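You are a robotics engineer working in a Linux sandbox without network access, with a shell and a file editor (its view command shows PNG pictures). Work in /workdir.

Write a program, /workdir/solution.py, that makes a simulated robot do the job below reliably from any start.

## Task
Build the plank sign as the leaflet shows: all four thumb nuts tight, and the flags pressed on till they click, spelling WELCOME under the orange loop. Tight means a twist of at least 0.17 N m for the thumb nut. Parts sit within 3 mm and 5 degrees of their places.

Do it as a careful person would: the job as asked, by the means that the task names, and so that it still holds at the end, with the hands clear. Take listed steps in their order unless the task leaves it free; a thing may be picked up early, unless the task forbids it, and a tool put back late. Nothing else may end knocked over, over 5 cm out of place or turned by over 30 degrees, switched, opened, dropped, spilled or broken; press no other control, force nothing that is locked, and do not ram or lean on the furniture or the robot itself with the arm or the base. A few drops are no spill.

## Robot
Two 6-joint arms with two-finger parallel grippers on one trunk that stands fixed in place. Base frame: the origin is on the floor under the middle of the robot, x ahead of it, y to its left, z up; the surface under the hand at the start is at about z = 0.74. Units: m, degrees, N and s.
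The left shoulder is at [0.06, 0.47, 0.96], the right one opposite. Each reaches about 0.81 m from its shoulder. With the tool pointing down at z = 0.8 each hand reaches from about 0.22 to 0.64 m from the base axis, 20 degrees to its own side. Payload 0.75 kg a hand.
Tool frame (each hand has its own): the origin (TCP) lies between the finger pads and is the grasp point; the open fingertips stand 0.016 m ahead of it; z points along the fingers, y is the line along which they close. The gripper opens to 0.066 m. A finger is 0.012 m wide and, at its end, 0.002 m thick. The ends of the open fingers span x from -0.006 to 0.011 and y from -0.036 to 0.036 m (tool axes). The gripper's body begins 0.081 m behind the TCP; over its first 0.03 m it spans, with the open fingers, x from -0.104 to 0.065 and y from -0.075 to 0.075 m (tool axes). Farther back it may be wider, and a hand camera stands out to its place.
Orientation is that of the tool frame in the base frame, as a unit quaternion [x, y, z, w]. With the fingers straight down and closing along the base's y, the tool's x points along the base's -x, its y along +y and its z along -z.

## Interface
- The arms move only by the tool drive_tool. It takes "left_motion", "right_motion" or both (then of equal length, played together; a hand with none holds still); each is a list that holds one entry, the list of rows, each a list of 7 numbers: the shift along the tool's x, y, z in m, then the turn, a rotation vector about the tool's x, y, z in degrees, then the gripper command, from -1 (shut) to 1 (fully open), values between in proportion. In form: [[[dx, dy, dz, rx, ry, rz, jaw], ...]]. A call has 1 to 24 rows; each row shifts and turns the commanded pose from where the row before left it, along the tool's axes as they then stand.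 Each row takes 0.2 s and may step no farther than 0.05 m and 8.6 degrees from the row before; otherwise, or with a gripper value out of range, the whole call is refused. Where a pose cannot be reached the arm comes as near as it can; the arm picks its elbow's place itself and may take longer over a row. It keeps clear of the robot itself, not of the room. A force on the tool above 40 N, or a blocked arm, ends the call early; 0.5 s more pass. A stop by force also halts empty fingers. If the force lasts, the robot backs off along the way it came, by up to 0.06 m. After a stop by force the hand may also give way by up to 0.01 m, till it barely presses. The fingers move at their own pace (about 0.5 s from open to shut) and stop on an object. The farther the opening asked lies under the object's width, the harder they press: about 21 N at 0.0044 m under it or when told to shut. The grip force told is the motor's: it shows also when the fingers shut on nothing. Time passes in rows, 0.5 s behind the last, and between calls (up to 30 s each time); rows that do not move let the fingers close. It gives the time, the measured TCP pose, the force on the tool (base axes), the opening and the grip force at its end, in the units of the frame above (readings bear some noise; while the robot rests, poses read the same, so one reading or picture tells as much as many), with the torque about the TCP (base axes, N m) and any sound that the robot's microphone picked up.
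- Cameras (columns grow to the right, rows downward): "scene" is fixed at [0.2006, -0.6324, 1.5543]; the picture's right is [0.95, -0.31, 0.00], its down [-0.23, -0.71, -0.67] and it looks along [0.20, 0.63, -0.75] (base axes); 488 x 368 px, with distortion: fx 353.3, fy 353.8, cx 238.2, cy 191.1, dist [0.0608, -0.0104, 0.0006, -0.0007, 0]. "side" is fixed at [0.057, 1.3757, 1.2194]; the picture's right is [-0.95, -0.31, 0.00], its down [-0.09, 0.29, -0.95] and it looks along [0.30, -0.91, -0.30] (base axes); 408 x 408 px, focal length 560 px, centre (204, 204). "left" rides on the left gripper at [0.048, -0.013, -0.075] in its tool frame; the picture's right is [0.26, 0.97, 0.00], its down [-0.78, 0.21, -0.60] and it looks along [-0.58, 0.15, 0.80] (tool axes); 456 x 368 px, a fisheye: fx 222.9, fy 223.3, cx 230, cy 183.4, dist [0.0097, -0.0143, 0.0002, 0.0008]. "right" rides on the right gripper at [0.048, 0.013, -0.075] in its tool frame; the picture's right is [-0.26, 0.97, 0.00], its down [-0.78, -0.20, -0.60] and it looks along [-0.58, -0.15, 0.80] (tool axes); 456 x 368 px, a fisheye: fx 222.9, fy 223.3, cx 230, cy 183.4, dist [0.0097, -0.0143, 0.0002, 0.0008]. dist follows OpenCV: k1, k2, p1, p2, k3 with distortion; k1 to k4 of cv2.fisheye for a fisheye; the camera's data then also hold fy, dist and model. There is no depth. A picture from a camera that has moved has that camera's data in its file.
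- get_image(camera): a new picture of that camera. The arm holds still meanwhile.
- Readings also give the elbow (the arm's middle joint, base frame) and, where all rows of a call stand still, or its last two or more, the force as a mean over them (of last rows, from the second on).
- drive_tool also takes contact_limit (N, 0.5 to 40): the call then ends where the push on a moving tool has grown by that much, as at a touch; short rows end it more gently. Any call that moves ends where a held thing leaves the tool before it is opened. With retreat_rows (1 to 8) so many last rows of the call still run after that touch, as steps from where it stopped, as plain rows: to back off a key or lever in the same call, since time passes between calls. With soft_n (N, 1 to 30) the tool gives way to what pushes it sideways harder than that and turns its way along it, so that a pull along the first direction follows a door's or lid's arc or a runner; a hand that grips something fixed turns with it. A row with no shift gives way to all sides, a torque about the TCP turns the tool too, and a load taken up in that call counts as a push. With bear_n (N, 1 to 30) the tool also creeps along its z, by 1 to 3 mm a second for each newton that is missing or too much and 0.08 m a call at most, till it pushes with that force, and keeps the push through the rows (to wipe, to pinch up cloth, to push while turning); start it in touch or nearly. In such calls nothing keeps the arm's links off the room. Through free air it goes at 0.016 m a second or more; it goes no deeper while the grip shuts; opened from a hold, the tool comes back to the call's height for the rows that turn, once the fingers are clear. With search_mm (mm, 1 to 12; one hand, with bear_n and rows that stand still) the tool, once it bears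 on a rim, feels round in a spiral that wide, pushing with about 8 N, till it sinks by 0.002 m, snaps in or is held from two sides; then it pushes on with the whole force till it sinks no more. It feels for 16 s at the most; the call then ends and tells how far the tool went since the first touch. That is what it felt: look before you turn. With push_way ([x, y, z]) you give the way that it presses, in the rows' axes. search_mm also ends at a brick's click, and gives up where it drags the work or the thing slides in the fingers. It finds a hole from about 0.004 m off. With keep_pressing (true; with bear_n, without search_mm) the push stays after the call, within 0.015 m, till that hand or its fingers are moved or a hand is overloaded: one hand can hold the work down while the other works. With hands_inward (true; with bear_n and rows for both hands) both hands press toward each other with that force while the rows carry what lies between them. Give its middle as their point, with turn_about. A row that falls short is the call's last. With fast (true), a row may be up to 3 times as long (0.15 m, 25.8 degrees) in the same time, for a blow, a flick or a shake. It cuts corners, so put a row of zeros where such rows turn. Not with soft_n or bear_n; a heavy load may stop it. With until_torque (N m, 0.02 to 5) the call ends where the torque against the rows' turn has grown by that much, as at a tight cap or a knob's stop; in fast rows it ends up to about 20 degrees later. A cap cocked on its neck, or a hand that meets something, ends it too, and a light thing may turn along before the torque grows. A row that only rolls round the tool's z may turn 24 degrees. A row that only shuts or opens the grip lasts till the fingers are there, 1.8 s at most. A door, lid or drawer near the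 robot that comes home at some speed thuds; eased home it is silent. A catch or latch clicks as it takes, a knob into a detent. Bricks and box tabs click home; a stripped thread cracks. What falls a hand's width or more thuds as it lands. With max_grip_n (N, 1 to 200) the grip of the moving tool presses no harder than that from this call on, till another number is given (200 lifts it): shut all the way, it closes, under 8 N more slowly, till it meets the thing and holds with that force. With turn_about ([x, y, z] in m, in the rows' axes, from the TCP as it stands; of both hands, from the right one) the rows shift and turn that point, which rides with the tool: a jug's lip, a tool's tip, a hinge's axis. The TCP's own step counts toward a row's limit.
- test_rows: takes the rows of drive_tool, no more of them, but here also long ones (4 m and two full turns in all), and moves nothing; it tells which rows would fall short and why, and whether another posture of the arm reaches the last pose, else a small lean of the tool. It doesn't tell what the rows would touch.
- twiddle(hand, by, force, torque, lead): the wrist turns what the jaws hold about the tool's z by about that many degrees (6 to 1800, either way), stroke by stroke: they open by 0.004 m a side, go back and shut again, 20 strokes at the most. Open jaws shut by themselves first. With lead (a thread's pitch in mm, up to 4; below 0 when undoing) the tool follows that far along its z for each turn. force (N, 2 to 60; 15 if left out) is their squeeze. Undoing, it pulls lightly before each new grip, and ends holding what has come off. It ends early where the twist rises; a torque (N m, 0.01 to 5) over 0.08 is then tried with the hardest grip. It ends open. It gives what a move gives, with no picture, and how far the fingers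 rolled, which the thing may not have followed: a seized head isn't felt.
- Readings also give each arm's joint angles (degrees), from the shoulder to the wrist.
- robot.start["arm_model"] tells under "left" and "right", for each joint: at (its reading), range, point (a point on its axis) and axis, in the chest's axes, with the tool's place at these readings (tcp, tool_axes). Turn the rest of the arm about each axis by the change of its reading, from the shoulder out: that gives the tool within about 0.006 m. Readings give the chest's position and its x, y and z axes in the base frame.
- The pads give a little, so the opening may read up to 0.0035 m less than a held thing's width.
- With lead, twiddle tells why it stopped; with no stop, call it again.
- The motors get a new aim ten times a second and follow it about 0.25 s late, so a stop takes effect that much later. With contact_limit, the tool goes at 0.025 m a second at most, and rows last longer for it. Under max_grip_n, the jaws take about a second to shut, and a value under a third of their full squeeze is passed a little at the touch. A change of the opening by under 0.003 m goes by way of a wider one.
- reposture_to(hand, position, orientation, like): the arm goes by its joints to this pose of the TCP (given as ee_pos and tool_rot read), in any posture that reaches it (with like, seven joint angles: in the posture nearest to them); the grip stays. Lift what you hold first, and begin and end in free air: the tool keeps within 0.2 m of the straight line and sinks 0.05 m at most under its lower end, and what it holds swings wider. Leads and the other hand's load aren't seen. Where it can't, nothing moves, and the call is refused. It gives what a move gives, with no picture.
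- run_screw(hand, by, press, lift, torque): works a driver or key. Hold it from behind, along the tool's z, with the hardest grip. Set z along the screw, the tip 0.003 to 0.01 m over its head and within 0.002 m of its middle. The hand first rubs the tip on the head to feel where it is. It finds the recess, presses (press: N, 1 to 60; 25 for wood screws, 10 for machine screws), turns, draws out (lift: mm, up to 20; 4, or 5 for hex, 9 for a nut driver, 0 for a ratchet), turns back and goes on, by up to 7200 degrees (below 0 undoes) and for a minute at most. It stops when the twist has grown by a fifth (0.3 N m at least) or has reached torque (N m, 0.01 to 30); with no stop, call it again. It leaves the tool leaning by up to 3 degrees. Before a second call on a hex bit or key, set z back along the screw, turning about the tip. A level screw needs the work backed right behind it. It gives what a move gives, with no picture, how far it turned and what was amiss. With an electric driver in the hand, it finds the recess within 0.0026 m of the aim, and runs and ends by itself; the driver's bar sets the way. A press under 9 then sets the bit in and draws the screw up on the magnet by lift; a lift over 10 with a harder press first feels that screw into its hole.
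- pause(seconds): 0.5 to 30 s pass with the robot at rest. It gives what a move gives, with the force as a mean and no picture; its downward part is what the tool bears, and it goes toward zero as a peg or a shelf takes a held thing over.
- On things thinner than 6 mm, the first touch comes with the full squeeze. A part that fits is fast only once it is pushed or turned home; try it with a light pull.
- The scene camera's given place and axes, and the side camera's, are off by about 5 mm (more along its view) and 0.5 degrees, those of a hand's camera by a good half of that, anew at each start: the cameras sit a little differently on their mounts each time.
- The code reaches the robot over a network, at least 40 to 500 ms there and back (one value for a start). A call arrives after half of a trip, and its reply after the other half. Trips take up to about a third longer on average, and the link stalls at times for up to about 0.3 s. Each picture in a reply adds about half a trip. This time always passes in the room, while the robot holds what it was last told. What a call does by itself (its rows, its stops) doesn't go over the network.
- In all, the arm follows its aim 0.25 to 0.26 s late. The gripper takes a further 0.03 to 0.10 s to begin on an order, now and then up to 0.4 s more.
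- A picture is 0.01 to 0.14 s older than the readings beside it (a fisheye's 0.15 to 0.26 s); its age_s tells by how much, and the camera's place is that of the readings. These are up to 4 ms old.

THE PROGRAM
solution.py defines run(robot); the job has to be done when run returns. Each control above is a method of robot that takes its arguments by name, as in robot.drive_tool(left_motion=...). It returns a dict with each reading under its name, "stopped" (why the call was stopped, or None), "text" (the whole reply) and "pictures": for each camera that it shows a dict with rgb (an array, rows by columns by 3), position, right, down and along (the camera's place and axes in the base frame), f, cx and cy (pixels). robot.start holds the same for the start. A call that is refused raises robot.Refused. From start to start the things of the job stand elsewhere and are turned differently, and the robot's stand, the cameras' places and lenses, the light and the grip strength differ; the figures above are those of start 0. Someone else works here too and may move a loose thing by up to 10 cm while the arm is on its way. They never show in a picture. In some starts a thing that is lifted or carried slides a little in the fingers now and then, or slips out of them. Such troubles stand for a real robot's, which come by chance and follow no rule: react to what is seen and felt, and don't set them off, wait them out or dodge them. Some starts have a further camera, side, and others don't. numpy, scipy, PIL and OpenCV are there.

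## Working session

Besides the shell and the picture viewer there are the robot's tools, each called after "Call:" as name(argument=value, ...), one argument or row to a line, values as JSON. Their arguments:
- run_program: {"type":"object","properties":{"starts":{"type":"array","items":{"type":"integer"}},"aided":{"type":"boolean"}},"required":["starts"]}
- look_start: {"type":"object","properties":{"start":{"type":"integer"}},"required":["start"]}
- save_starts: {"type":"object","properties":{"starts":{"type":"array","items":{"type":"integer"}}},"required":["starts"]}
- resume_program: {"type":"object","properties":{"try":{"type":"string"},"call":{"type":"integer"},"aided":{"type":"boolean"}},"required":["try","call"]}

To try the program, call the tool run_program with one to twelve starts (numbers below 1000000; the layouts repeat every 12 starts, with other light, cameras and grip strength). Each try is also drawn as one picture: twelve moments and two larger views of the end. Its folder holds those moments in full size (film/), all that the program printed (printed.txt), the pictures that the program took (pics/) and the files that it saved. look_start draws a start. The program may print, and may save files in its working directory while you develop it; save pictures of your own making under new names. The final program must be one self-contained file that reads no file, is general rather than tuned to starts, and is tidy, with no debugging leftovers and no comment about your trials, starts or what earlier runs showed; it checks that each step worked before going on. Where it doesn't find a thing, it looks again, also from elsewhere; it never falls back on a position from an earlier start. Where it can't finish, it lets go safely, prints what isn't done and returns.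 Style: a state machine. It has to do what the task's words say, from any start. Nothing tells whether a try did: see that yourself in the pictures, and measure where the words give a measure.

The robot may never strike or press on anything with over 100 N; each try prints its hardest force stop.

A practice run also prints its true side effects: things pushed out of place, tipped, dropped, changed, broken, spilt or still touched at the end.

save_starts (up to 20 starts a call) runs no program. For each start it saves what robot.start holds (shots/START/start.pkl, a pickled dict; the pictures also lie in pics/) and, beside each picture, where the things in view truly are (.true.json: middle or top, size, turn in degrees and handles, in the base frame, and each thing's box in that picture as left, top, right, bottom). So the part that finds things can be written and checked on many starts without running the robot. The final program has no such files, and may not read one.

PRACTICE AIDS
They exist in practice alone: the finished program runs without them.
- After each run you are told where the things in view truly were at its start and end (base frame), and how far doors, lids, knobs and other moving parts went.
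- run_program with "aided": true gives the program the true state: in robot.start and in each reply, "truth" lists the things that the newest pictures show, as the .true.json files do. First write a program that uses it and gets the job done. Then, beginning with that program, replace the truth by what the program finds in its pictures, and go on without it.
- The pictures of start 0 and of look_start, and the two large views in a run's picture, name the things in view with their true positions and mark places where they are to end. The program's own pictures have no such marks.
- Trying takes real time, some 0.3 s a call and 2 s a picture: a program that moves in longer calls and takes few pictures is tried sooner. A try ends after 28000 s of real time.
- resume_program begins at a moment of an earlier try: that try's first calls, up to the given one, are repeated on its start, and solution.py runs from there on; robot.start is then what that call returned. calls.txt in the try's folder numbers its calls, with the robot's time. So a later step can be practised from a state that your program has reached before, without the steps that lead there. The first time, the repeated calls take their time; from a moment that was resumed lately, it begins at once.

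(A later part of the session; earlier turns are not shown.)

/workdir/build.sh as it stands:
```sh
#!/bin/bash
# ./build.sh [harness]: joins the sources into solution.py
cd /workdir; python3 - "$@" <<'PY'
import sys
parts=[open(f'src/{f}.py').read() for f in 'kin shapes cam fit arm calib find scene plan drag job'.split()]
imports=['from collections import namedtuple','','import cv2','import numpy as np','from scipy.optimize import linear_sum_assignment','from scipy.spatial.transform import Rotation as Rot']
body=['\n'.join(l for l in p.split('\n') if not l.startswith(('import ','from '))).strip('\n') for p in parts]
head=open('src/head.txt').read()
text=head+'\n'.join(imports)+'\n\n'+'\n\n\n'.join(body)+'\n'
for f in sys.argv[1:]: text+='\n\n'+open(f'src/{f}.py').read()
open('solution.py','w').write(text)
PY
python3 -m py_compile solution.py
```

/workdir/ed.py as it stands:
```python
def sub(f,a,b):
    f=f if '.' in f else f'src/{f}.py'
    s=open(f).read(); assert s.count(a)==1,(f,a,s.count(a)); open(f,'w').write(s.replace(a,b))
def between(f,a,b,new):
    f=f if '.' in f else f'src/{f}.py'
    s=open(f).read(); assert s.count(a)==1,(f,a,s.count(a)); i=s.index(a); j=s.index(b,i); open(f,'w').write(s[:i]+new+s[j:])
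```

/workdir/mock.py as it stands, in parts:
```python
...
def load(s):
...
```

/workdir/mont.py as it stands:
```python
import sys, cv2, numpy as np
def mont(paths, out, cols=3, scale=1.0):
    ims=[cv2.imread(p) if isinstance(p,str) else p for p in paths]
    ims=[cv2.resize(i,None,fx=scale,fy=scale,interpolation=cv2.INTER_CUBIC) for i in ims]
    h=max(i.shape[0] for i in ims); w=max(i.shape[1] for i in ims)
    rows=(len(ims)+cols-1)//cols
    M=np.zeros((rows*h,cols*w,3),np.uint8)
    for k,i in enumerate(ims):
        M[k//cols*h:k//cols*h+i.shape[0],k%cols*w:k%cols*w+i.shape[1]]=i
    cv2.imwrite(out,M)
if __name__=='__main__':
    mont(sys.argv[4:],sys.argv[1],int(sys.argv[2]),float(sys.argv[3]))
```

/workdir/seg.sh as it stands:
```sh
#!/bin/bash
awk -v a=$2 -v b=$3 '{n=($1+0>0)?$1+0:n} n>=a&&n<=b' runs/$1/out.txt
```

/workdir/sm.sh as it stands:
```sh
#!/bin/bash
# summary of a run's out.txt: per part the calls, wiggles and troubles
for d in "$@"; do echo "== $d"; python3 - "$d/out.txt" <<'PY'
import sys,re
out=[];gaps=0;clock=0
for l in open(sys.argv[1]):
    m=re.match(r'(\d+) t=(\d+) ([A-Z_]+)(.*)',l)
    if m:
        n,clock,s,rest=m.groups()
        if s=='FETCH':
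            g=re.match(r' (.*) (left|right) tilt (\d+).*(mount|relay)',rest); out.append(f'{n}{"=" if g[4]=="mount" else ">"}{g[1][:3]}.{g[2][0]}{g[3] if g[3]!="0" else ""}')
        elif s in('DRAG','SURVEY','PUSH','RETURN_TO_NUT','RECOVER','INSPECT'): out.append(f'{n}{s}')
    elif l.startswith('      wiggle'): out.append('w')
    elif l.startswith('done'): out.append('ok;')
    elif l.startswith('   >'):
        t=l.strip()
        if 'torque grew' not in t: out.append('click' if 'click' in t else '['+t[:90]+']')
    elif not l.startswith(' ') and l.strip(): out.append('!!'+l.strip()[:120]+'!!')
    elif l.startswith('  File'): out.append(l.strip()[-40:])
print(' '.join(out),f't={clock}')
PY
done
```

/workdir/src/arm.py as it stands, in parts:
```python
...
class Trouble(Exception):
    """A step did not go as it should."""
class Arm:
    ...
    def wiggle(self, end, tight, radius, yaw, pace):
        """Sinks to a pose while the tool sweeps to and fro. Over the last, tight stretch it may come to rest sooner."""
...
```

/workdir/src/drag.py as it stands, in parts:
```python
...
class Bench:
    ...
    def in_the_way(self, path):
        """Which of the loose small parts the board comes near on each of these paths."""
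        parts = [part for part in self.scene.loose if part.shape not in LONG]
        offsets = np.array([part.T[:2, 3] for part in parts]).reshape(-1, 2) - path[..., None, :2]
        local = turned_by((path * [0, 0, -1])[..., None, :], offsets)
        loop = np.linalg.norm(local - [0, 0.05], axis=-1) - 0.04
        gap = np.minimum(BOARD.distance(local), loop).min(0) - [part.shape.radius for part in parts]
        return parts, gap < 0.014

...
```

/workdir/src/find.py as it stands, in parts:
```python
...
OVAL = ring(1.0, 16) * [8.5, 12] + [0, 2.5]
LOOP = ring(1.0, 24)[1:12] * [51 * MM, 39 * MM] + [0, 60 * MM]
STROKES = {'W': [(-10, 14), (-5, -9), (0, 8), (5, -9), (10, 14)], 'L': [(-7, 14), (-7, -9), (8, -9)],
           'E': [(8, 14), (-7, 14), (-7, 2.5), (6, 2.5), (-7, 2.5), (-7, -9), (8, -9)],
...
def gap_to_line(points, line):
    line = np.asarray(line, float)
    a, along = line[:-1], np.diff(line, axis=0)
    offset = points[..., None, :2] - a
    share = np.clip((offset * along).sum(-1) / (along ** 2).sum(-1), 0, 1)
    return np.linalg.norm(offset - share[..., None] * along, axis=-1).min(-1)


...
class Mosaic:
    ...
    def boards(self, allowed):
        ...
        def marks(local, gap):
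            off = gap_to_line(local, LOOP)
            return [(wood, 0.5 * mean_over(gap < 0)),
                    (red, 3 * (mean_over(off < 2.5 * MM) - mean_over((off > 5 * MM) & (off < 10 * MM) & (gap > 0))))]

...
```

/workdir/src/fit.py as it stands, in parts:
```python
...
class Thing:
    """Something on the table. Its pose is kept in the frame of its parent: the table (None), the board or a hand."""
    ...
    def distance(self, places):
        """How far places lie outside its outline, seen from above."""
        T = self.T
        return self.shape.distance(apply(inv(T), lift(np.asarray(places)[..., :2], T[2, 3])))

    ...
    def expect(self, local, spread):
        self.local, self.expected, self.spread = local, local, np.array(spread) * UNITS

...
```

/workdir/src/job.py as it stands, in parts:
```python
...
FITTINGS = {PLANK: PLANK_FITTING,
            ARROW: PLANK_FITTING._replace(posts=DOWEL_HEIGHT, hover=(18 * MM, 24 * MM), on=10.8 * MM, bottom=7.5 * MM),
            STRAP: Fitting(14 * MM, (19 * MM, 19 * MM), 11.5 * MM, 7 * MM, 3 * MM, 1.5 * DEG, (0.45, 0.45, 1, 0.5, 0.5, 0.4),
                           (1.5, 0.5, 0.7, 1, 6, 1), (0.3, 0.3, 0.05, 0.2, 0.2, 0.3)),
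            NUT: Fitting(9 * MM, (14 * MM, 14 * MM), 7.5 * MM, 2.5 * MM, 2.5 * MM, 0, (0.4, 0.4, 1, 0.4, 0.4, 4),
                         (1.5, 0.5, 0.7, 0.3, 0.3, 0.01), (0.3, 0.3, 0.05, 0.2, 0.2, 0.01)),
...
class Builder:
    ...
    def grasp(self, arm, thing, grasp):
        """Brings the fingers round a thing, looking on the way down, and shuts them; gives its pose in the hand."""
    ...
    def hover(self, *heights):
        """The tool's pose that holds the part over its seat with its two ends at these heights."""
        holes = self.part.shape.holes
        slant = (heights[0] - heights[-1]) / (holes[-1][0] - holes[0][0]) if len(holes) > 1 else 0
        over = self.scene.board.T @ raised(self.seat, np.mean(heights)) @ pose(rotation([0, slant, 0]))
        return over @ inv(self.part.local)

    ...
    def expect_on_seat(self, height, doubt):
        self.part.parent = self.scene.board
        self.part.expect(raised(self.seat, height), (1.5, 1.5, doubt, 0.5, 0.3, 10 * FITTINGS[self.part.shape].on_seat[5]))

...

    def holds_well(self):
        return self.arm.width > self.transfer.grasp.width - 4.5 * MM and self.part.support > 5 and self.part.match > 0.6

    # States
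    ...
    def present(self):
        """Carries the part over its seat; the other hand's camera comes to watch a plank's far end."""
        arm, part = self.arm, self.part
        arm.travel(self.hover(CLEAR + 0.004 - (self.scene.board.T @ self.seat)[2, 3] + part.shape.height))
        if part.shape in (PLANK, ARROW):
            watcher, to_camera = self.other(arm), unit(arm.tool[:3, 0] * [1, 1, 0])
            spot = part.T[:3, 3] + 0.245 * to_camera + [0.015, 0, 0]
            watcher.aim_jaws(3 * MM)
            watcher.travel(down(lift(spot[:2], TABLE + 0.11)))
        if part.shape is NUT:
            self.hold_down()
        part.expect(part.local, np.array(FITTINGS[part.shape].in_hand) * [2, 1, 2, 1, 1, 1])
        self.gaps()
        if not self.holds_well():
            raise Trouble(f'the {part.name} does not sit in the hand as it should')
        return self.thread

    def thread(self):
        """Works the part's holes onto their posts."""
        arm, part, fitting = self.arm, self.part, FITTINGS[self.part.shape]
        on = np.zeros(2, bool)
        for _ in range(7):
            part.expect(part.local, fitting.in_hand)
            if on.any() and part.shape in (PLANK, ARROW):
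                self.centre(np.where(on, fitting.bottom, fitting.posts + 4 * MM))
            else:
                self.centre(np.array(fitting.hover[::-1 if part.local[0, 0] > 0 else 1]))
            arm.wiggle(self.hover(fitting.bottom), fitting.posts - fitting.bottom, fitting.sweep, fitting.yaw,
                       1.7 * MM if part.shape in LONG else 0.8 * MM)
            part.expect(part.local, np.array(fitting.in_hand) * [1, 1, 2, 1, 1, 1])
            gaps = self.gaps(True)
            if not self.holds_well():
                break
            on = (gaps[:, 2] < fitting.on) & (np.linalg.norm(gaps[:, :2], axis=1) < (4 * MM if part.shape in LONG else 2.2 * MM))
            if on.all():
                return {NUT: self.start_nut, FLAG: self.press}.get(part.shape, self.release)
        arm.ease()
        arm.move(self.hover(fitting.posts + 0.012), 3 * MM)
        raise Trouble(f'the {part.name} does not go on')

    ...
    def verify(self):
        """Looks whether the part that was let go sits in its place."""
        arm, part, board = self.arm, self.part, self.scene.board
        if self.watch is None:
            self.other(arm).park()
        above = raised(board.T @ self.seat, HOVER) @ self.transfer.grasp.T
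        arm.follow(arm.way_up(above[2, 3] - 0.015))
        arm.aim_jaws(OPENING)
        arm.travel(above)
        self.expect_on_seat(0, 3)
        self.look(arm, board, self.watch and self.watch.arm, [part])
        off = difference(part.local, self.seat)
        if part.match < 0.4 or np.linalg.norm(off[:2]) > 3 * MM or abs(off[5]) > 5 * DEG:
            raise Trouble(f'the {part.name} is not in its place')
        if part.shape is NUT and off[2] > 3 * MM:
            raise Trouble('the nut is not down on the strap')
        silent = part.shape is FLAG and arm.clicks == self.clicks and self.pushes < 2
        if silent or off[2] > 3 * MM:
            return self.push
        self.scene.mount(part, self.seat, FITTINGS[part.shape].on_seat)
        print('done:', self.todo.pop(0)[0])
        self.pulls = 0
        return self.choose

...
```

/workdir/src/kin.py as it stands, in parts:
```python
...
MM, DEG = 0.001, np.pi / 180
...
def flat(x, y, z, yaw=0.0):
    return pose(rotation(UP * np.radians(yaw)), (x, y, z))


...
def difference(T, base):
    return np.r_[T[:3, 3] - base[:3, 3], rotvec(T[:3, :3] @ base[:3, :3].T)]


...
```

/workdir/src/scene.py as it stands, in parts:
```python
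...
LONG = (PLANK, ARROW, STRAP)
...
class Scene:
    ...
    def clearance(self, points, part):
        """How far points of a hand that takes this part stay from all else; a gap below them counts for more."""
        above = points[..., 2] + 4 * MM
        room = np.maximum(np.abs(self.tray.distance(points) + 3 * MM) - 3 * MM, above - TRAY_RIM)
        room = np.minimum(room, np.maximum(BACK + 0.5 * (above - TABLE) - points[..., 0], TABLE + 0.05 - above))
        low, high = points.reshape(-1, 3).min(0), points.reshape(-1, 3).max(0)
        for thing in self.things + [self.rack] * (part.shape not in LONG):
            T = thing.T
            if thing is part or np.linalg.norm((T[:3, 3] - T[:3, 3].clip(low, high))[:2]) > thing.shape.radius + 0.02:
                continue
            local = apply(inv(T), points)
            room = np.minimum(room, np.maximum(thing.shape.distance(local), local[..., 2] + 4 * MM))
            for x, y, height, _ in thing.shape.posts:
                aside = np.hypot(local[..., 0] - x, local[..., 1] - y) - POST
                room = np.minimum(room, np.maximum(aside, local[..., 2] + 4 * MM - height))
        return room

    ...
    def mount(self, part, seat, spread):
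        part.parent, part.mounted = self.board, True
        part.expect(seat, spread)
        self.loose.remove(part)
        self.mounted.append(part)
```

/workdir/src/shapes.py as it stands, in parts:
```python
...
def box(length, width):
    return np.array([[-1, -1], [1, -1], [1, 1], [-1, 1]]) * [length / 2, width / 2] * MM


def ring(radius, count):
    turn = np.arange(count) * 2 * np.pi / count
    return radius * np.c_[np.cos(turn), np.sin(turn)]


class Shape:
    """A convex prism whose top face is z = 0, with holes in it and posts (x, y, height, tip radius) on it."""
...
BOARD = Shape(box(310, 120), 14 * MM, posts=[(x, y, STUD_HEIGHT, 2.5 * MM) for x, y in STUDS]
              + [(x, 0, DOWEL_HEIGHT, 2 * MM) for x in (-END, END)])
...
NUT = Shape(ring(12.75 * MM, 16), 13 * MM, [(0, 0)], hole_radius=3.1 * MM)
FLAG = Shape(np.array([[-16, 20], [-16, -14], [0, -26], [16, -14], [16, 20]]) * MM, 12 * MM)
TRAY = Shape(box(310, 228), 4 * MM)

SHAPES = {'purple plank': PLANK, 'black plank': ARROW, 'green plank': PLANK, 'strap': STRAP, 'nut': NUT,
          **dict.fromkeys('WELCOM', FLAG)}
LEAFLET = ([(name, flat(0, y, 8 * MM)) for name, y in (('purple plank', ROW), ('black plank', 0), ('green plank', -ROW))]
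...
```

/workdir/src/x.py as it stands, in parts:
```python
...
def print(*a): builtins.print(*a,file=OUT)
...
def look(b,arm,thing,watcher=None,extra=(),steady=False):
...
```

```bash
cd /workdir; cat > e1.py <<'EOF'
from ed import *
sub('shapes',"TRAY = Shape(box(310, 228), 4 * MM)\n","""TRAY = Shape(box(310, 228), 4 * MM)
LOOP = ring(1.0, 24)[:13] * [51 * MM, 39 * MM] + [0, 60 * MM]
HANGER = Shape(LOOP * 1.03, 9 * MM)
""")
sub('find',"LOOP = ring(1.0, 24)[1:12] * [51 * MM, 39 * MM] + [0, 60 * MM]\n","")
sub('find',"gap_to_line(local, LOOP)","gap_to_line(local, LOOP[1:-1])")
sub('scene',"""        for thing in self.things + [self.rack] * (part.shape not in LONG):
""","""        hanger = Thing('loop', HANGER, flat(0, 0, HANGER.height - BOARD.height), self.board)
        for thing in self.things + [hanger] + [self.rack] * (part.shape not in LONG):
""")
sub('drag',"""        loop = np.linalg.norm(local - [0, 0.05], axis=-1) - 0.04
        gap = np.minimum(BOARD.distance(local), loop).min(0)""","""        gap = np.minimum(BOARD.distance(local), HANGER.distance(local)).min(0)""")
sub('job',"""    def holds_well(self):
        return self.arm.width > self.transfer.grasp.width - 4.5 * MM and self.part.support > 5 and self.part.match > 0.6
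""","""    def holds_well(self, least_match=0.6):
        wide = self.arm.width > self.transfer.grasp.width - 4.5 * MM
        return wide and self.part.support > 5 and self.part.match > least_match
""")
sub('job',"""        if not self.holds_well():
            raise Trouble(f'the {part.name} does not sit""","""        if not self.holds_well(0.25 if part.shape is NUT else 0.6):
            raise Trouble(f'the {part.name} does not sit""")
sub('job',"""            arm.wiggle(self.hover(fitting.bottom)""","""            if not self.holds_well(0.5):
                break
            arm.wiggle(self.hover(fitting.bottom)""")
between('job',"""        self.expect_on_seat(0, 3)
""","""        self.scene.mount(part""","""        part.parent = board
        part.expect(self.seat, FITTINGS[part.shape].on_seat)
        self.look(arm, board, self.watch and self.watch.arm, [part])
        if part.match < 0.8:
            self.expect_on_seat(1 * MM, 3)
            self.look(arm, board, self.watch and self.watch.arm, [part])
        off = difference(part.local, self.seat)
        if part.match < 0.4 or np.linalg.norm(off[:2]) > 3 * MM or abs(off[5]) > 5 * DEG:
            raise Trouble(f'the {part.name} is not in its place')
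        if part.shape is NUT and off[2] > 3 * MM:
            raise Trouble('the nut is not down on the strap')
        silent = part.shape is FLAG and arm.clicks == self.clicks and self.pushes < 2
        if silent or off[2] > 3 * MM:
            return self.push
""")
EOF
python3 e1.py; ./build.sh x; echo '{"setbacks":3}' > v/conf.json; cat mock.py | head -60
```

```text
exec(open('dev.py').read())
class Fake(Builder):
    def say(s,x): s.out.append(x)
    def drag(s):
        arm,stud,g,path,sw=s.pull; b=s.scene.board; s.pull=None; s.pulls+=1; s.paths.append(path)
        ok=all(arm.posture(raised(flat(x,y,.754,t/DEG),h)@g.T) is not None for x,y,t in path for h in (0,)) and arm.posture(raised(b.T,HOVER)@g.T) is not None
        x,y,t=path[-1]+rng.normal(size=3)*[.002,.002,.015]; b.lay(flat(x,y,.754,t/DEG))
        s.say(f'pull{arm.side[0]}{tilt(g):.0f}{"" if ok else "BAD"}(room {Bench(s.scene,s.arms).room(path).min()/MM:.0f} ->{x/MM:.0f},{y/MM:.0f},{t/DEG:.0f})'); return s.choose
    def fetch(s):
        t=s.transfer; p=s.part; s.n+=1
        if s.n>60: s.say('LOOP'); return None
        g=t.grasp; flags=('' if g.opening-g.width>.0155 else 'n' if g.depth>.0041 else 's')
        s.say(f'{p.name[:2]}{"=" if t.mounts else ">"}{s.arm.side[0]}{tilt(g):.0f}{flags}:{t.cost:.0f}')
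        if t.mounts: s.scene.mount(p,s.seat,FITTINGS[p.shape].on_seat); s.todo.pop(0)
        else: p.lay(t.place); s.spots.append(Thing(p.name,p.shape,t.place))
        return s.choose
    def inspect(s): return None
    def recover(s): s.say('FAIL'); return None
def tilt(g): return np.degrees(np.arccos(np.clip(-g.T[2,2],-1,1)))
rng=np.random.default_rng(1)
def picture(b,first):
    im=np.full((330,620,3),255,np.uint8); px=lambda p:(np.stack([330-p[...,1]*450,(0.85-p[...,0])*450],-1)).round().astype(np.int32)
    for t,c in [(t,(0,0,0)) for t in first+[b.scene.tray,b.scene.rack]]+[(Thing('',BOARD,flat(x,y,0,a/DEG)),(230,200,160)) for p in b.paths for x,y,a in p[3::3]]+[(b.scene.board,(200,0,0))]+[(t,(0,0,255)) for t in b.spots]:
        cv2.polylines(im,[px(apply(t.T,lift(t.shape.outline)))],True,c,1)
    return im
def load(s):
    rp=Replay(f'runs/021_start{s}/log.pkl'); rp.Refused=Trouble; b=Fake(rp); d=pickle.load(open(f'v/scene{s}.pkl','rb')); b.out=[]; b.paths=[]; b.spots=[]; b.n=0
    for a,e in zip(b.arms,d['errors']): a.errors=e
    sc=b.scene
    for n,T in d['things']:
        if n=='board': sc.board=Thing(n,BOARD,T)
        elif n=='tray': sc.tray=Thing(n,TRAY,level(T,TRAY_RIM))
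        else: sc.loose.append(Thing(n,SHAPES[n],T))
    sc.rack=sc.rack_under([p for p in sc.loose if p.shape in LONG and p.T[2,3]>RAILS]); sc.front=min(t.corners[:,0].min() for t in sc.loose+[sc.tray,sc.rack]); return b
if __name__=='__main__':
  for s in sys.argv[1:]:
    b=load(s); first=[Thing(t.name,t.shape,t.T) for t in b.scene.things]; t0=time.time(); st=b.choose
    while st: st=b.step(st)
    print(s,f'{time.time()-t0:.0f}s',b.n,' '.join(b.out),flush=True); cv2.imwrite(f'v/p{s}.png',picture(b,first))
```

Call:
run_program(
  starts=[1,3,5],
  aided=true,
)

```text
start 1: the program ran to its end; ended at 3920 s after 1802 calls; force stops 0; side effects: we low is still touched; we nut is still touched; picture: runs/028_start1/film.png
truly, at the start (base frame, m): sign backing board middle [0.481, 0.013, 0.758], turned -89.0 degrees; purple plank middle [0.454, 0.286, 0.76], turned 0.0 degrees; black plank middle [0.463, 0.354, 0.764], turned 0.0 degrees; green plank middle [0.454, 0.218, 0.76], turned 0.0 degrees; end strap middle [0.38, 0.417, 0.758], turned -90.0 degrees; end strap middle [0.54, 0.416, 0.758], turned -90.0 degrees; thumb nut middle [0.645, -0.102, 0.746], turned -152.0 degrees; thumb nut middle [0.296, 0.044, 0.746], turned 8.0 degrees; thumb nut middle [0.349, -0.314, 0.75], turned -152.0 degrees; thumb nut middle [0.413, -0.313, 0.75], turned -58.0 degrees; orange letter flag middle [0.555, -0.402, 0.75], turned -13.0 degrees; cream letter flag middle [0.486, -0.41, 0.75], turned -64.0 degrees; purple letter flag middle [0.503, -0.326, 0.75], turned -139.0 degrees; green letter flag middle [0.327, -0.238, 0.75], turned 144.0 degrees; yellow letter flag middle [0.613, -0.159, 0.746], turned -121.0 degrees; pink letter flag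 middle [0.309, -0.048, 0.746], turned 111.0 degrees
truly, at the end (base frame, m): sign backing board middle [0.323, 0.0, 0.758], turned -86.0 degrees; purple plank middle [0.344, 0.002, 0.758], turned 94.0 degrees; black plank middle [0.303, -0.01, 0.762], turned -86.0 degrees; green plank middle [0.262, -0.003, 0.758], turned 94.0 degrees; end strap middle [0.314, -0.143, 0.764], turned 94.0 degrees; end strap middle [0.293, 0.141, 0.764], turned -86.0 degrees; thumb nut middle [0.645, -0.102, 0.746], turned -152.0 degrees; thumb nut middle [0.251, 0.139, 0.773], turned 141.0 degrees; thumb nut middle [0.335, 0.145, 0.773], turned -80.0 degrees; thumb nut middle [0.275, -0.139, 0.808], turned 161.0 degrees; orange letter flag middle [0.555, -0.402, 0.75], turned -13.0 degrees; cream letter flag middle [0.486, -0.41, 0.75], turned -64.0 degrees; purple letter flag middle [0.503, -0.326, 0.75], turned -139.0 degrees; green letter flag middle [0.327, -0.238, 0.75], turned 144.0 degrees; yellow letter flag middle [0.613, -0.159, 0.746], turned -121.0 degrees; pink letter flag middle [0.382, -0.263, 0.75], turned 135.0 degrees
setbacks 4 todo 9

start 3: the program ran to its end; ended at 1816 s after 838 calls; force stops 0; side effects: none; picture: runs/028_start3/film.png
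truly, at the start (base frame, m): sign backing board middle [0.495, 0.099, 0.758], turned -93.0 degrees; purple plank middle [0.438, 0.389, 0.76], turned -3.0 degrees; black plank middle [0.455, 0.589, 0.748], turned 0.0 degrees; green plank middle [0.435, 0.321, 0.76], turned -3.0 degrees; end strap middle [0.368, 0.522, 0.758], turned -93.0 degrees; end strap middle [0.528, 0.515, 0.758], turned -93.0 degrees; thumb nut middle [0.539, -0.344, 0.746], turned 10.0 degrees; thumb nut middle [0.37, -0.033, 0.746], turned -125.0 degrees; thumb nut middle [0.493, -0.25, 0.75], turned -90.0 degrees; thumb nut middle [0.355, 0.124, 0.746], turned -136.0 degrees; orange letter flag middle [0.264, -0.167, 0.746], turned 161.0 degrees; cream letter flag middle [0.312, -0.428, 0.746], turned -24.0 degrees; purple letter flag middle [0.635, -0.262, 0.746], turned 85.0 degrees; green letter flag middle [0.416, -0.402, 0.746], turned -129.0 degrees; yellow letter flag middle [0.377, -0.299, 0.75], turned 30.0 degrees; pink letter flag middle [0.339, 0.039, 0.746], turned 122.0 degrees
truly, at the end (base frame, m): sign backing board middle [0.36, 0.097, 0.758], turned -83.0 degrees; purple plank middle [0.382, 0.099, 0.758], turned 97.0 degrees; black plank middle [0.341, 0.086, 0.762], turned -82.0 degrees; green plank middle [0.299, 0.09, 0.758], turned 97.0 degrees; end strap middle [0.359, -0.047, 0.764], turned 97.0 degrees; end strap middle [0.322, 0.236, 0.764], turned -83.0 degrees; thumb nut middle [0.539, -0.344, 0.746], turned 10.0 degrees; thumb nut middle [0.28, 0.231, 0.773], turned 6.0 degrees; thumb nut middle [0.363, 0.242, 0.773], turned 86.0 degrees; thumb nut middle [0.26, -0.104, 0.746], turned -139.0 degrees; orange letter flag middle [0.264, -0.167, 0.746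], turned 161.0 degrees; cream letter flag middle [0.312, -0.428, 0.746], turned -24.0 degrees; purple letter flag middle [0.635, -0.262, 0.746], turned 85.0 degrees; green letter flag middle [0.416, -0.402, 0.746], turned -129.0 degrees; yellow letter flag middle [0.377, -0.299, 0.75], turned 30.0 degrees; pink letter flag middle [0.341, -0.144, 0.75], turned 132.0 degrees
setbacks 4 todo 9

start 5: the program ran to its end; ended at 1409 s after 665 calls; force stops 0; side effects: we nut is still touched; picture: runs/028_start5/film.png
truly, at the start (base frame, m): sign backing board middle [0.481, 0.051, 0.758], turned 43.0 degrees; purple plank middle [0.473, 0.361, 0.76], turned 5.0 degrees; black plank middle [0.475, 0.43, 0.764], turned 5.0 degrees; green plank middle [0.479, 0.293, 0.76], turned 5.0 degrees; end strap middle [0.386, 0.483, 0.758], turned -85.0 degrees; end strap middle [0.545, 0.499, 0.758], turned -85.0 degrees; thumb nut middle [0.375, -0.347, 0.75], turned -66.0 degrees; thumb nut middle [0.556, -0.319, 0.75], turned -139.0 degrees; thumb nut middle [0.317, -0.22, 0.75], turned -58.0 degrees; thumb nut middle [0.397, -0.184, 0.75], turned 9.0 degrees; orange letter flag middle [0.446, -0.464, 0.746], turned -48.0 degrees; cream letter flag middle [0.45, -0.341, 0.75], turned -168.0 degrees; purple letter flag middle [0.468, -0.185, 0.75], turned 10.0 degrees; green letter flag middle [0.264, -0.157, 0.746], turned -154.0 degrees; yellow letter flag middle [0.483, -0.277, 0.75], turned -93.0 degrees; pink letter flag middle [0.304, -0.395, 0.746], turned -104.0 degrees
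truly, at the end (base frame, m): sign backing board middle [0.345, 0.048, 0.758], turned 88.0 degrees; purple plank middle [0.324, 0.048, 0.758], turned 88.0 degrees; black plank middle [0.365, 0.056, 0.762], turned 88.0 degrees; green plank middle [0.407, 0.046, 0.758], turned 88.0 degrees; end strap middle [0.37, 0.189, 0.765], turned -92.0 degrees; end strap middle [0.359, -0.096, 0.764], turned 88.0 degrees; thumb nut middle [0.375, -0.347, 0.75], turned -66.0 degrees; thumb nut middle [0.318, -0.095, 0.779], turned 87.0 degrees; thumb nut middle [0.317, -0.22, 0.75], turned -58.0 degrees; thumb nut middle [0.402, -0.098, 0.773], turned 142.0 degrees; orange letter flag middle [0.446, -0.464, 0.746], turned -48.0 degrees; cream letter flag middle [0.45, -0.341, 0.75], turned -168.0 degrees; purple letter flag middle [0.468, -0.185, 0.75], turned 10.0 degrees; green letter flag middle [0.264, -0.157, 0.746], turned -154.0 degrees; yellow letter flag middle [0.483, -0.277, 0.75], turned -93.0 degrees; pink letter flag middle [0.304, -0.395, 0.746], turned -104.0 degrees
setbacks 4 todo 10
```

```bash
cd /workdir; ./sm.sh runs/028_start{1,3,5}
```

```text
== runs/028_start1
0SURVEY 44>M.r 59>nut.r8 !!fetch: the nut is not where it was!! 65RECOVER 68SURVEY 109>nut.r 123DRAG 142DRAG 155=pur.l8 w w ok; 207=bla.l w w w w w w ok; 378=gre.l w ok; 425=str.l w ok; 453>str.l8 467=str.r w ok; 492>nut.r8 504=nut.l w w w ok; 660>nut.r8 691=nut.l w [>751  | stopped in row 8 (left hand): the held thing left the tool; the commanded pose is ] ok; 833=nut.r w !!thread: the nut does not go on!! 951RECOVER 967SURVEY 1008=nut.r w w w !!thread: the nut does not go on!! 1279RECOVER 1295SURVEY 1336=nut.r w w w w w w w !!thread: the nut does not go on!! 1802RECOVER t=3920
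== runs/028_start3
0SURVEY 44>M.r8 54>nut.r 68>nut.l16 82DRAG 94DRAG 107=pur.l w w ok; 181=bla.l w ok; 238=gre.l w ok; 287=str.l w ok; 314>str.l 325=str.r w ok; 352>nut.r 363=nut.l w ok; 461>nut.r 495=nut.l w w ok; 615=nut.r !!fetch: the fingers missed the nut!! 658RECOVER 661SURVEY 702=nut.r !!fetch: the fingers missed the nut!! 744RECOVER 747SURVEY 788DRAG !!drag: the board is not where it was!! 791RECOVER 794SURVEY 835DRAG !!drag: the board is not where it was!! 838RECOVER t=1816
== runs/028_start5
0SURVEY 44DRAG 61DRAG 78=pur.l w ok; 124=bla.l w ok; 156=gre.l w ok; 193>str.l 209=str.r w ok; 238=str.l w ok; 264=nut.r w ok; 381=nut.r w w [>439  | stopped in row 5 (right hand): the held thing left the tool; the commanded pose is] !!start_nut: stopped in row 5 (right hand): the held thing left the tool; the commanded pose is now the measured one!! 439RECOVER 445SURVEY 486RETURN_TO_NUT !!return_to_nut: the hand that holds the board down finds no rest!! 515RECOVER 519SURVEY 560RETURN_TO_NUT !!return_to_nut: the hand that holds the board down finds no rest!! 591RECOVER 595SURVEY 636RETURN_TO_NUT !!return_to_nut: the hand that holds the board down finds no rest!! 665RECOVER t=1409
```

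```bash
cd /workdir; ./seg.sh 028_start1 833 1130 | cut -c1-230 | sed 's/look board/lb/; s/trueoff/to/'
```

```text
  833 lb m0.00/0 mv[-0.1 2.1 -1.3 0.3] err[-0.9 1.5 -2.1 -0.3] F[-5.5 6.7 1.5] || nut m1.00/19 err[-0.9 -1.1 0.5 0.0] to[0.6 1.6 -0.5 0.0] tilt 0
done: nut
833 t=1756 CHOOSE
833 t=1756 FETCH nut right tilt 0 open 16 cost 0.2 from [413.2 -313.3 757.2] to [274.5 -141.3 777.4] mount
  836 look nut m1.00/20 mv[0.9 1.2 -3.4 -0.0] err[1.1 0.9 -2.7 0.0] F[0.6 1.2 2.7]
  846 look nut m1.00/19 mv[0.4 -0.1 0.7 0.0] err[1.4 0.8 -2.0 0.0] F[3.7 1.7 1.9]
  856 look nut m1.00/19 mv[-0.1 0.0 0.3 0.0] err[1.3 0.8 -1.7 0.0] F[0.3 0.5 -0.4]
  866 look nut m1.00/19 mv[-0.2 -0.2 0.1 -0.0] err[1.1 0.6 -1.6 0.0] F[0.3 0.9 0.1]
      shut 22.3 of 25.5 F[0.6 1.0 5.6]
876 t=1807 PRESENT
  880 lb m0.93/20 mv[1.2 -0.6 1.5 0.3] err[0.3 0.8 -0.6 -0.0] F[-4.5 8.0 3.4]
  886 lb m0.82/8 mv[0.3 -2.1 -2.2 -0.2] err[0.6 -1.2 -2.8 -0.2] F[-4.9 -7.2 0.3] || nut m0.63/13 err[3.0 -0.1 -1.8 0.0] to[-14.3 4.6 54.5 0.0] tilt 5
      gaps [-11.3 4.6 52.7] [-11.3 4.6 52.7] hand [5.7 -0.6 7.7 0.0 0.0 -0.0] w22.3
886 t=1828 THREAD
  888 lb m1.00/8 mv[0.5 0.1 -0.4 -0.0] err[1.1 -1.2 -3.2 -0.3] F[-1.9 -2.9 2.2] || nut m0.63/13 err[3.6 -0.6 -1.3 0.0] to[-9.4 4.1 32.5 0.0] tilt 4
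      gaps [-5.8 3.6 31.2] [-5.8 3.6 31.2] hand [5.6 -0.8 7.8 0.0 0.0 0.0] w22.3
  897 lb m0.91/8 mv[0.1 0.0 -0.3 0.0] err[0.2 -1.1 -3.5 -0.2] F[-0.6 -2.2 -0.4] || nut m0.58/13 err[3.7 -0.1 -2.2 0.0] to[-5.6 1.7 26.5 0.0] tilt 3
      gaps [-1.9 1.6 24.3] [-1.9 1.6 24.3] hand [5.6 -0.7 7.8 0.0 -0.0 0.0] w22.3
  906 lb m0.82/8 mv[0.3 -0.2 0.1 -0.2] err[0.5 -1.3 -3.4 -0.4] F[0.3 1.4 2.1] || nut m0.63/13 err[3.1 0.5 -2.4 0.0] to[-6.5 2.8 26.5 0.0] tilt 3
      gaps [-3.3 3.3 24.1] [-3.3 3.3 24.1] hand [5.7 -0.7 7.8 0.0 -0.0 0.0] w22.3
  915 lb m0.91/8 mv[-0.4 0.0 -0.1 0.0] err[0.1 -1.3 -3.5 -0.3] F[-2.1 -3.8 0.9] || nut m0.58/13 err[3.3 0.5 -2.6 0.0] to[-5.6 1.7 26.5 0.0] tilt 2
      gaps [-2.3 2.2 23.9] [-2.3 2.2 23.9] hand [5.6 -0.7 7.8 0.0 -0.0 0.0] w22.3
  924 lb m0.82/8 mv[0.3 0.1 -0.3 -0.0] err[0.4 -1.2 -3.8 -0.4] F[-0.7 -2.6 -0.1] || nut m0.63/13 err[3.9 0.6 -2.3 0.0] to[-5.7 0.7 25.5 0.0] tilt 2
      gaps [-1.8 1.3 23.2] [-1.8 1.3 23.2] hand [5.6 -0.7 7.9 0.0 -0.0 0.0] w22.3
      wiggle 24 left -0.5 F[0.6 0.2 4.7]
  949 lb m1.00/10 mv[0.6 -1.3 -0.0 -0.1] err[1.1 -1.5 -3.9 -0.4] F[0.6 0.2 4.7] || nut m0.37/13 err[4.2 -0.4 -2.7 0.0] to[-11.8 0.3 4.5 0.0] tilt 3
      gaps [-7.6 -0.0 1.8] [-7.6 -0.0 1.8] hand [4.6 -0.8 8.5 0.0 -0.0 0.0] w22.3
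thread: the nut does not go on
951 t=2002 RECOVER
967 t=2030 SURVEY
    bo m0.89 pu m0.97 bl m0.87 gr m0.98 st m0.91 st m0.99 nu m0.97 nu m0.96 E m1.00 C m0.99 L m0.99 E m1.00 M m0.94 O m0.95 W m0.92 nu m0.92 nu m0.95 cpu 35
1008 t=2096 CHOOSE
1008 t=2096 FETCH nut right tilt 0 open 16 cost 0.2 from [411.0 -307.0 757.1] to [275.5 -143.7 779.7] mount
  1010 look nut m1.00/20 mv[1.5 0.9 -3.1 -0.0] err[0.5 -0.1 -2.5 0.0] F[1.5 0.6 4.5]
  1020 look nut m1.00/19 mv[-0.1 0.2 1.2 0.0] err[0.4 0.1 -1.2 0.0] F[2.0 0.3 3.4]
  1030 look nut m0.96/19 mv[0.2 -0.2 -0.3 0.0] err[0.6 -0.1 -1.5 0.0] F[0.2 -0.2 0.1]
  1040 look nut m1.00/19 mv[0.1 0.3 -0.1 0.0] err[0.6 0.2 -1.6 0.0] F[-3.8 -1.3 1.3]
      shut 22.3 of 25.5 F[5.1 2.0 -0.3]
1050 t=2174 PRESENT
  1054 lb m0.77/21 mv[0.7 0.6 -0.3 0.2] err[0.1 0.5 -0.7 -0.2] F[-4.6 7.3 2.3]
  1060 lb m0.82/8 mv[-0.0 -2.1 -2.3 -0.1] err[0.1 -1.7 -3.0 -0.3] F[-0.3 -0.8 3.3] || nut m0.69/13 err[2.8 1.3 0.1 0.0] to[-9.6 2.1 50.5 0.0] tilt 3
      gaps [-6.8 3.4 50.6] [-6.8 3.4 50.6] hand [4.2 -0.5 4.3 0.0 0.1 -0.0] w22.3
1060 t=2195 THREAD
  1062 lb m0.91/8 mv[0.7 0.2 -0.2 -0.1] err[0.8 -1.5 -3.2 -0.4] F[0.3 0.5 5.1] || nut m0.63/13 err[2.2 -0.3 -0.7 0.0] to[-9.4 4.1 34.5 0.0] tilt 3
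      gaps [-7.2 3.8 33.8] [-7.2 3.8 33.8] hand [4.0 -0.7 4.5 0.1 0.1 0.0] w22.3
  1071 lb m0.91/8 mv[-0.1 0.3 -0.1 0.0] err[0.7 -1.2 -3.4 -0.4] F[-3.2 -3.1 1.3] || nut m0.69/13 err[3.0 0.2 -1.1 0.0] to[-5.5 2.7 25.5 0.0] tilt 2
      gaps [-2.5 2.9 24.4] [-2.5 2.9 24.4] hand [3.9 -0.7 4.6 0.1 0.1 -0.0] w22.3
  1080 lb m0.91/8 mv[0.1 -0.2 -0.3 -0.0] err[0.8 -1.5 -3.7 -0.4] F[-4.5 -6.7 1.3] || nut m0.58/13 err[2.5 -0.2 -1.2 0.0] to[-2.7 0.4 24.5 0.0] tilt 2
      gaps [-0.3 0.2 23.3] [-0.3 0.2 23.3] hand [4.0 -0.6 4.6 0.1 0.1 0.0] w22.3
  1089 lb m0.73/8 mv[0.6 -0.3 -0.1 -0.1] err[1.4 -1.8 -3.7 -0.5] F[0.9 1.8 0.3] || nut m0.63/13 err[2.3 -0.1 -1.5 0.0] to[-4.6 1.6 25.5 0.0] tilt 2
      gaps [-2.3 1.5 24.0] [-2.3 1.5 24.0] hand [4.0 -0.7 4.6 0.1 0.1 0.0] w22.3
  1098 lb m0.73/8 mv[-0.4 -0.2 -0.2 -0.1] err[1.0 -1.9 -4.0 -0.5] F[0.9 0.2 0.2] || nut m0.63/13 err[2.8 0.1 -1.4 0.0] to[-5.5 2.7 25.5 0.0] tilt 1
      gaps [-2.7 2.8 24.1] [-2.7 2.8 24.1] hand [4.0 -0.7 4.6 0.1 0.1 -0.0] w22.3
      wiggle 25 left 0.6 F[-1.8 -2.1 1.5]
  1124 lb m0.93/10 mv[-0.7 -1.2 0.3 -0.6] err[1.3 -1.5 -3.7 -0.1] F[-1.8 -2.1 1.5] || nut m0.82/13 err[1.8 -0.6 -0.7 0.0] to[-8.5 5.5 5.5 0.0] tilt 1
      gaps [-6.6 4.8 4.8] [-6.6 4.8 4.8] hand [4.5 -0.3 3.5 0.0 0.1 -0.0] w22.3
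  1126 lb m1.00/8 mv[-0.4 -0.6 0.4 -0.0] err[0.9 -2.1 -3.3 -0.1] F[3.9 5.8 -7.5] || nut m0.56/13 err[1.1 -0.3 0.3 0.0] to[-6.6 3.3 31.5 0.0] tilt 0
      gaps [-5.6 3.0 31.8] [-5.6 3.0 31.8] hand [4.6 -0.5 3.4 0.0 0.1 -0.0] w22.3
```

```bash
cd /workdir; ./seg.sh 028_start1 560 662 | cut -c1-200 | sed 's/look board/lb/; s/trueoff/to/' | grep -v ' lb ' | tail -42; python3 - <<'EOF'
import pickle,glob,numpy as np
for f in sorted(glob.glob('runs/028_start1/l0[56]*_[rt][ui]*.pkl')):
    L=pickle.load(open(f,'rb')); print(f,len(L))
    n=int(f.split('/l')[1][:4])
    for i,l in enumerate(L):
        r=l['reply']
        if l['kind']!='get_image' and (r['stopped'] or i<2 or i>len(L)-3): print('  ',n+i+1,r['right_ee_pos'],r['right_contact_force'],(r['stopped'] or '')[:150])
EOF
```

```text
      gaps [1.4 0.4 7.9] [1.4 0.4 7.9] hand [-3.0 0.1 -3.5 0.0 0.1 -0.0] w22.3
      gaps [1.4 0.7 16.4] [1.4 0.7 16.4] hand [-3.5 0.1 -3.0 0.1 0.3 -0.0] w22.3
      gaps [1.7 0.9 14.3] [1.7 0.9 14.3] hand [-3.0 0.1 -3.5 0.1 0.2 -0.0] w22.3
      gaps [1.3 -0.2 13.3] [1.3 -0.2 13.3] hand [-2.9 0.0 -3.5 0.1 0.2 -0.0] w22.3
      gaps [0.8 0.6 14.2] [0.8 0.6 14.2] hand [-3.4 0.1 -3.0 0.0 0.3 -0.0] w22.3
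      wiggle 14 left 2.0 F[-3.4 3.2 8.7]
      gaps [-0.6 -0.4 5.8] [-0.6 -0.4 5.8] hand [-5.6 0.5 -4.6 0.0 0.4 -0.0] w22.3
593 t=1258 START_NUT
      roll -163 lag -1.30 tq -0.13 w22.3 F[-2.9 3.4 7.8]
594 t=1260 RUN_DOWN
      roll 163 lag 0.63 tq 0.09 w22.3 F[-0.6 1.9 2.0]
      roll -163 lag 0.23 tq 0.02 w37.3 F[2.4 -3.1 -5.0]
      shut 22.3 of 25.5 F[6.9 -10.0 0.4]
      roll 163 lag 0.34 tq 0.05 w22.3 F[-0.1 -0.3 -1.1]
      roll -163 lag 0.19 tq 0.07 w37.3 F[4.0 -4.9 -4.1]
      shut 22.3 of 25.5 F[3.1 -4.7 -0.4]
      roll 163 lag 0.30 tq 0.05 w22.3 F[-4.1 5.0 -0.6]
      roll -163 lag -0.30 tq 0.0 w37.3 F[4.1 -5.3 -4.2]
      shut 22.3 of 25.5 F[4.1 -6.3 -1.6]
      roll 163 lag 0.02 tq -0.03 w22.3 F[0.7 -1.7 -1.6]
      roll -163 lag -0.27 tq -0.13 w37.3 F[5.6 -9.2 -5.8]
      shut 22.3 of 25.5 F[4.9 -9.5 -0.8]
      roll 163 lag 0.05 tq -0.06 w22.3 F[-0.7 0.3 -0.2]
      roll -163 lag -0.38 tq -0.11 w37.3 F[0.7 -2.5 -3.0]
      shut 22.8 of 25.5 F[4.1 -6.3 0.0]
      roll 163 lag -0.04 tq -0.01 w22.3 F[0.5 -2.5 -0.3]
      roll -163 lag -0.19 tq 0.01 w37.3 F[4.6 -6.5 -1.4]
      shut 22.5 of 25.5 F[5.7 -8.8 -1.9]
   >643  | stopped in row 21 (left hand): the torque grew by the amount asked; the commanded pose is now the me
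      roll 163 lag -0.00 tq -0.25 w22.3 F[-1.9 3.5 0.9]
643 t=1373 TIGHTEN
      roll 130 lag 2.33 tq 0.2 w22.3 F[1.0 -1.7 1.7]
      roll 135 lag 3.42 tq 0.18 w22.3 F[-2.8 2.8 0.6]
      roll 140 lag 3.58 tq 0.29 w22.5 F[-0.5 -0.4 0.9]
      roll 145 lag 3.56 tq 0.24 w22.8 F[-1.5 2.6 0.4]
      roll 150 lag 3.38 tq 0.16 w22.5 F[-1.2 3.1 0.7]
      roll 155 lag 4.32 tq 0.4 w22.5 F[-0.3 0.5 -0.2]
      roll 160 lag 4.80 tq 0.41 w22.5 F[-0.4 0.4 0.1]
652 t=1385 VERIFY
done: nut
660 t=1406 CHOOSE
660 t=1406 FETCH nut right tilt 8 open 16 cost 5.0 from [349.4 -314.3 757.3] to [349.4 21.7 773.6] relay
runs/028_start1/l0594_run_down.pkl 49
   595 [0.2818, -0.111, 0.7794] [-0.2, -2.5, 11.0] 
   596 [0.2818, -0.111, 0.7794] [-0.7, -1.7, 11.5] 
   642 [0.2806, -0.11, 0.7791] [-0.6, -0.7, 11.1] 
   643 [0.2803, -0.1098, 0.7792] [-0.9, -2.3, 3.3] stopped in row 21 (left hand): the torque grew by the amount asked; the commanded pose is now the measured one
runs/028_start1/l0643_tighten.pkl 9
   644 [0.2803, -0.1097, 0.7793] [-1.1, -2.2, 0.2] 
   645 [0.2804, -0.1096, 0.7794] [-0.9, -0.9, 2.0] 
   651 [0.28, -0.1091, 0.7797] [0.2, 0.4, 2.1] 
   652 [0.28, -0.1092, 0.7796] [0.2, 1.2, 1.1] 
```

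```bash
cd /workdir; cat w20.py; ls runs/028_start1/c06*; cat dev.py
```

```text
exec(open('dev.py').read()); exec(open('src/x.py').read()); from builtins import print
np.set_printoptions(precision=2,suppress=True,linewidth=200)
class Tape:
    Refused=KeyError; start={}
    def __init__(s,log): s.log=list(log)
c=sys.argv[1]; lo,hi=map(int,sys.argv[2:4]); b,_=restore(c,Spy(Tape([]))); a=b.arm; n=b.robot.n
cmd=a.chain.forward(a.command)[0]; q=a.command
for l in pickle.load(open(c.replace('/c0','/l0').replace('/c1','/l1'),'rb')):
    k=l['args']; n+=1
    if l['kind']=='get_image' and lo<=n<=hi: print('   pic')
    if a.side+'_motion' not in k: continue
    for r in k[a.side+'_motion'][0]: cmd=cmd@pose(rotation(np.radians(r[3:6])),r[:3]); q=a.chain.inverse(cmd,q)
    a.read(l['reply'])
    if lo<=n<=hi: print(n,len(k[a.side+'_motion'][0]),'lag',(q-a.joints)/DEG,'j',a.joints[1:3]/DEG,'p',f1(a.tool[:3,3]/MM),f1(a.force))
print('band',a.offset(a.joints,-FRICTION)/DEG,a.offset(a.joints,FRICTION)/DEG)
runs/028_start1/c0643_tighten.pkl
runs/028_start1/c0652_verify.pkl
runs/028_start1/c0660_choose.pkl
runs/028_start1/c0660_fetch.pkl
runs/028_start1/c0683_relay.pkl
runs/028_start1/c0691_choose.pkl
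runs/028_start1/c0691_fetch.pkl
import pickle,sys,glob,time,os
for f in os.environ.get('SRC','kin shapes cam fit arm calib find scene plan drag job').split():
    if os.path.exists(f'/workdir/src/{f}.py'): exec(compile(open(f'/workdir/src/{f}.py').read(),f'src/{f}.py','exec'))
from mont import mont
np.set_printoptions(precision=2,suppress=True,linewidth=200)
SC=np.array([MM]*3+[DEG]*3)
def draw(v,scale=2,gam=.8):
    im=np.ascontiguousarray(((v.rgb.clip(0,255)[:,:,::-1]/255)**gam*255*(0.55+0.45*v.clear[...,None])).astype(np.uint8)); im=cv2.resize(im,None,fx=scale,fy=scale,interpolation=cv2.INTER_CUBIC)
    for g in getattr(v,'groups',[]):
        u=v.project(apply(inv(v.T)@g.thing.seen_in(v),g.P))
        for p,h in zip((u+.5)*scale-.5,g.hit): cv2.circle(im,(int(p[0]*16),int(p[1]*16)),12,(255,255,0) if h else (0,0,255),-1,cv2.LINE_AA,4)
    return im
def true_poses(truth):
    out=[]
    for t in truth:
        n=t['name']; x,y,z=t['centre']; yaw=t['yaw']; top=t['foot_top_z'][1]
        if 'board' in n: T=flat(x,y,.754,yaw)@pose(None,(0,-.0205,0)); s=BOARD
        elif 'black' in n: T=flat(x,y,z if t['tilt'] else top-.0075,yaw)@pose(None,(-.0085,0,0)); s=ARROW
        elif 'plank' in n: T=flat(x,y,top,yaw); s=PLANK
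        elif 'strap' in n: T=flat(x,y,top,yaw+90); s=STRAP
        elif 'nut' in n: T=flat(x,y,top,yaw); s=NUT
        else: T=flat(x,y,top,yaw)@pose(None,(0,.003,0)); s=FLAG
        out.append((n,s,T))
    return out
class Replay:
        s.log=pickle.load(open(path,'rb')); s.start=s.log[0]['start']
    def views(s,arms):
        for i,l in enumerate(s.log[1:]):
            if l['kind']=='get_image':
                h=l['args']['camera']
                if h in arms:
                    v=View(l['reply']['pictures'][h],arms[h]); v.truth=l['reply'].get('truth'); v.index=i; yield v
            elif 'reply' in l and 'left_ee_pos' in l['reply']:
                for a in arms.values(): a.read(l['reply'])
def survey_of(folder,n=20):
    rp=Replay(folder+'/log.pkl'); arms={h:Arm(rp,h) for h in('left','right')}; views=[]
    for v in rp.views(arms):
        views.append(v)
        if len(views)==n: break
    for a in arms.values(): a.mount=pose(None,mount_shift([v for v in views if v.arm is a]))@a.nominal_mount
    for v in views: v.reckon()
    truth={}
    for tr in [rp.start.get('truth')]+[v.truth for v in views]:
        for t in tr or []: truth[t['name'],tuple(t['centre'])]=t
    return list(arms.values()),views,true_poses(truth.values())
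```

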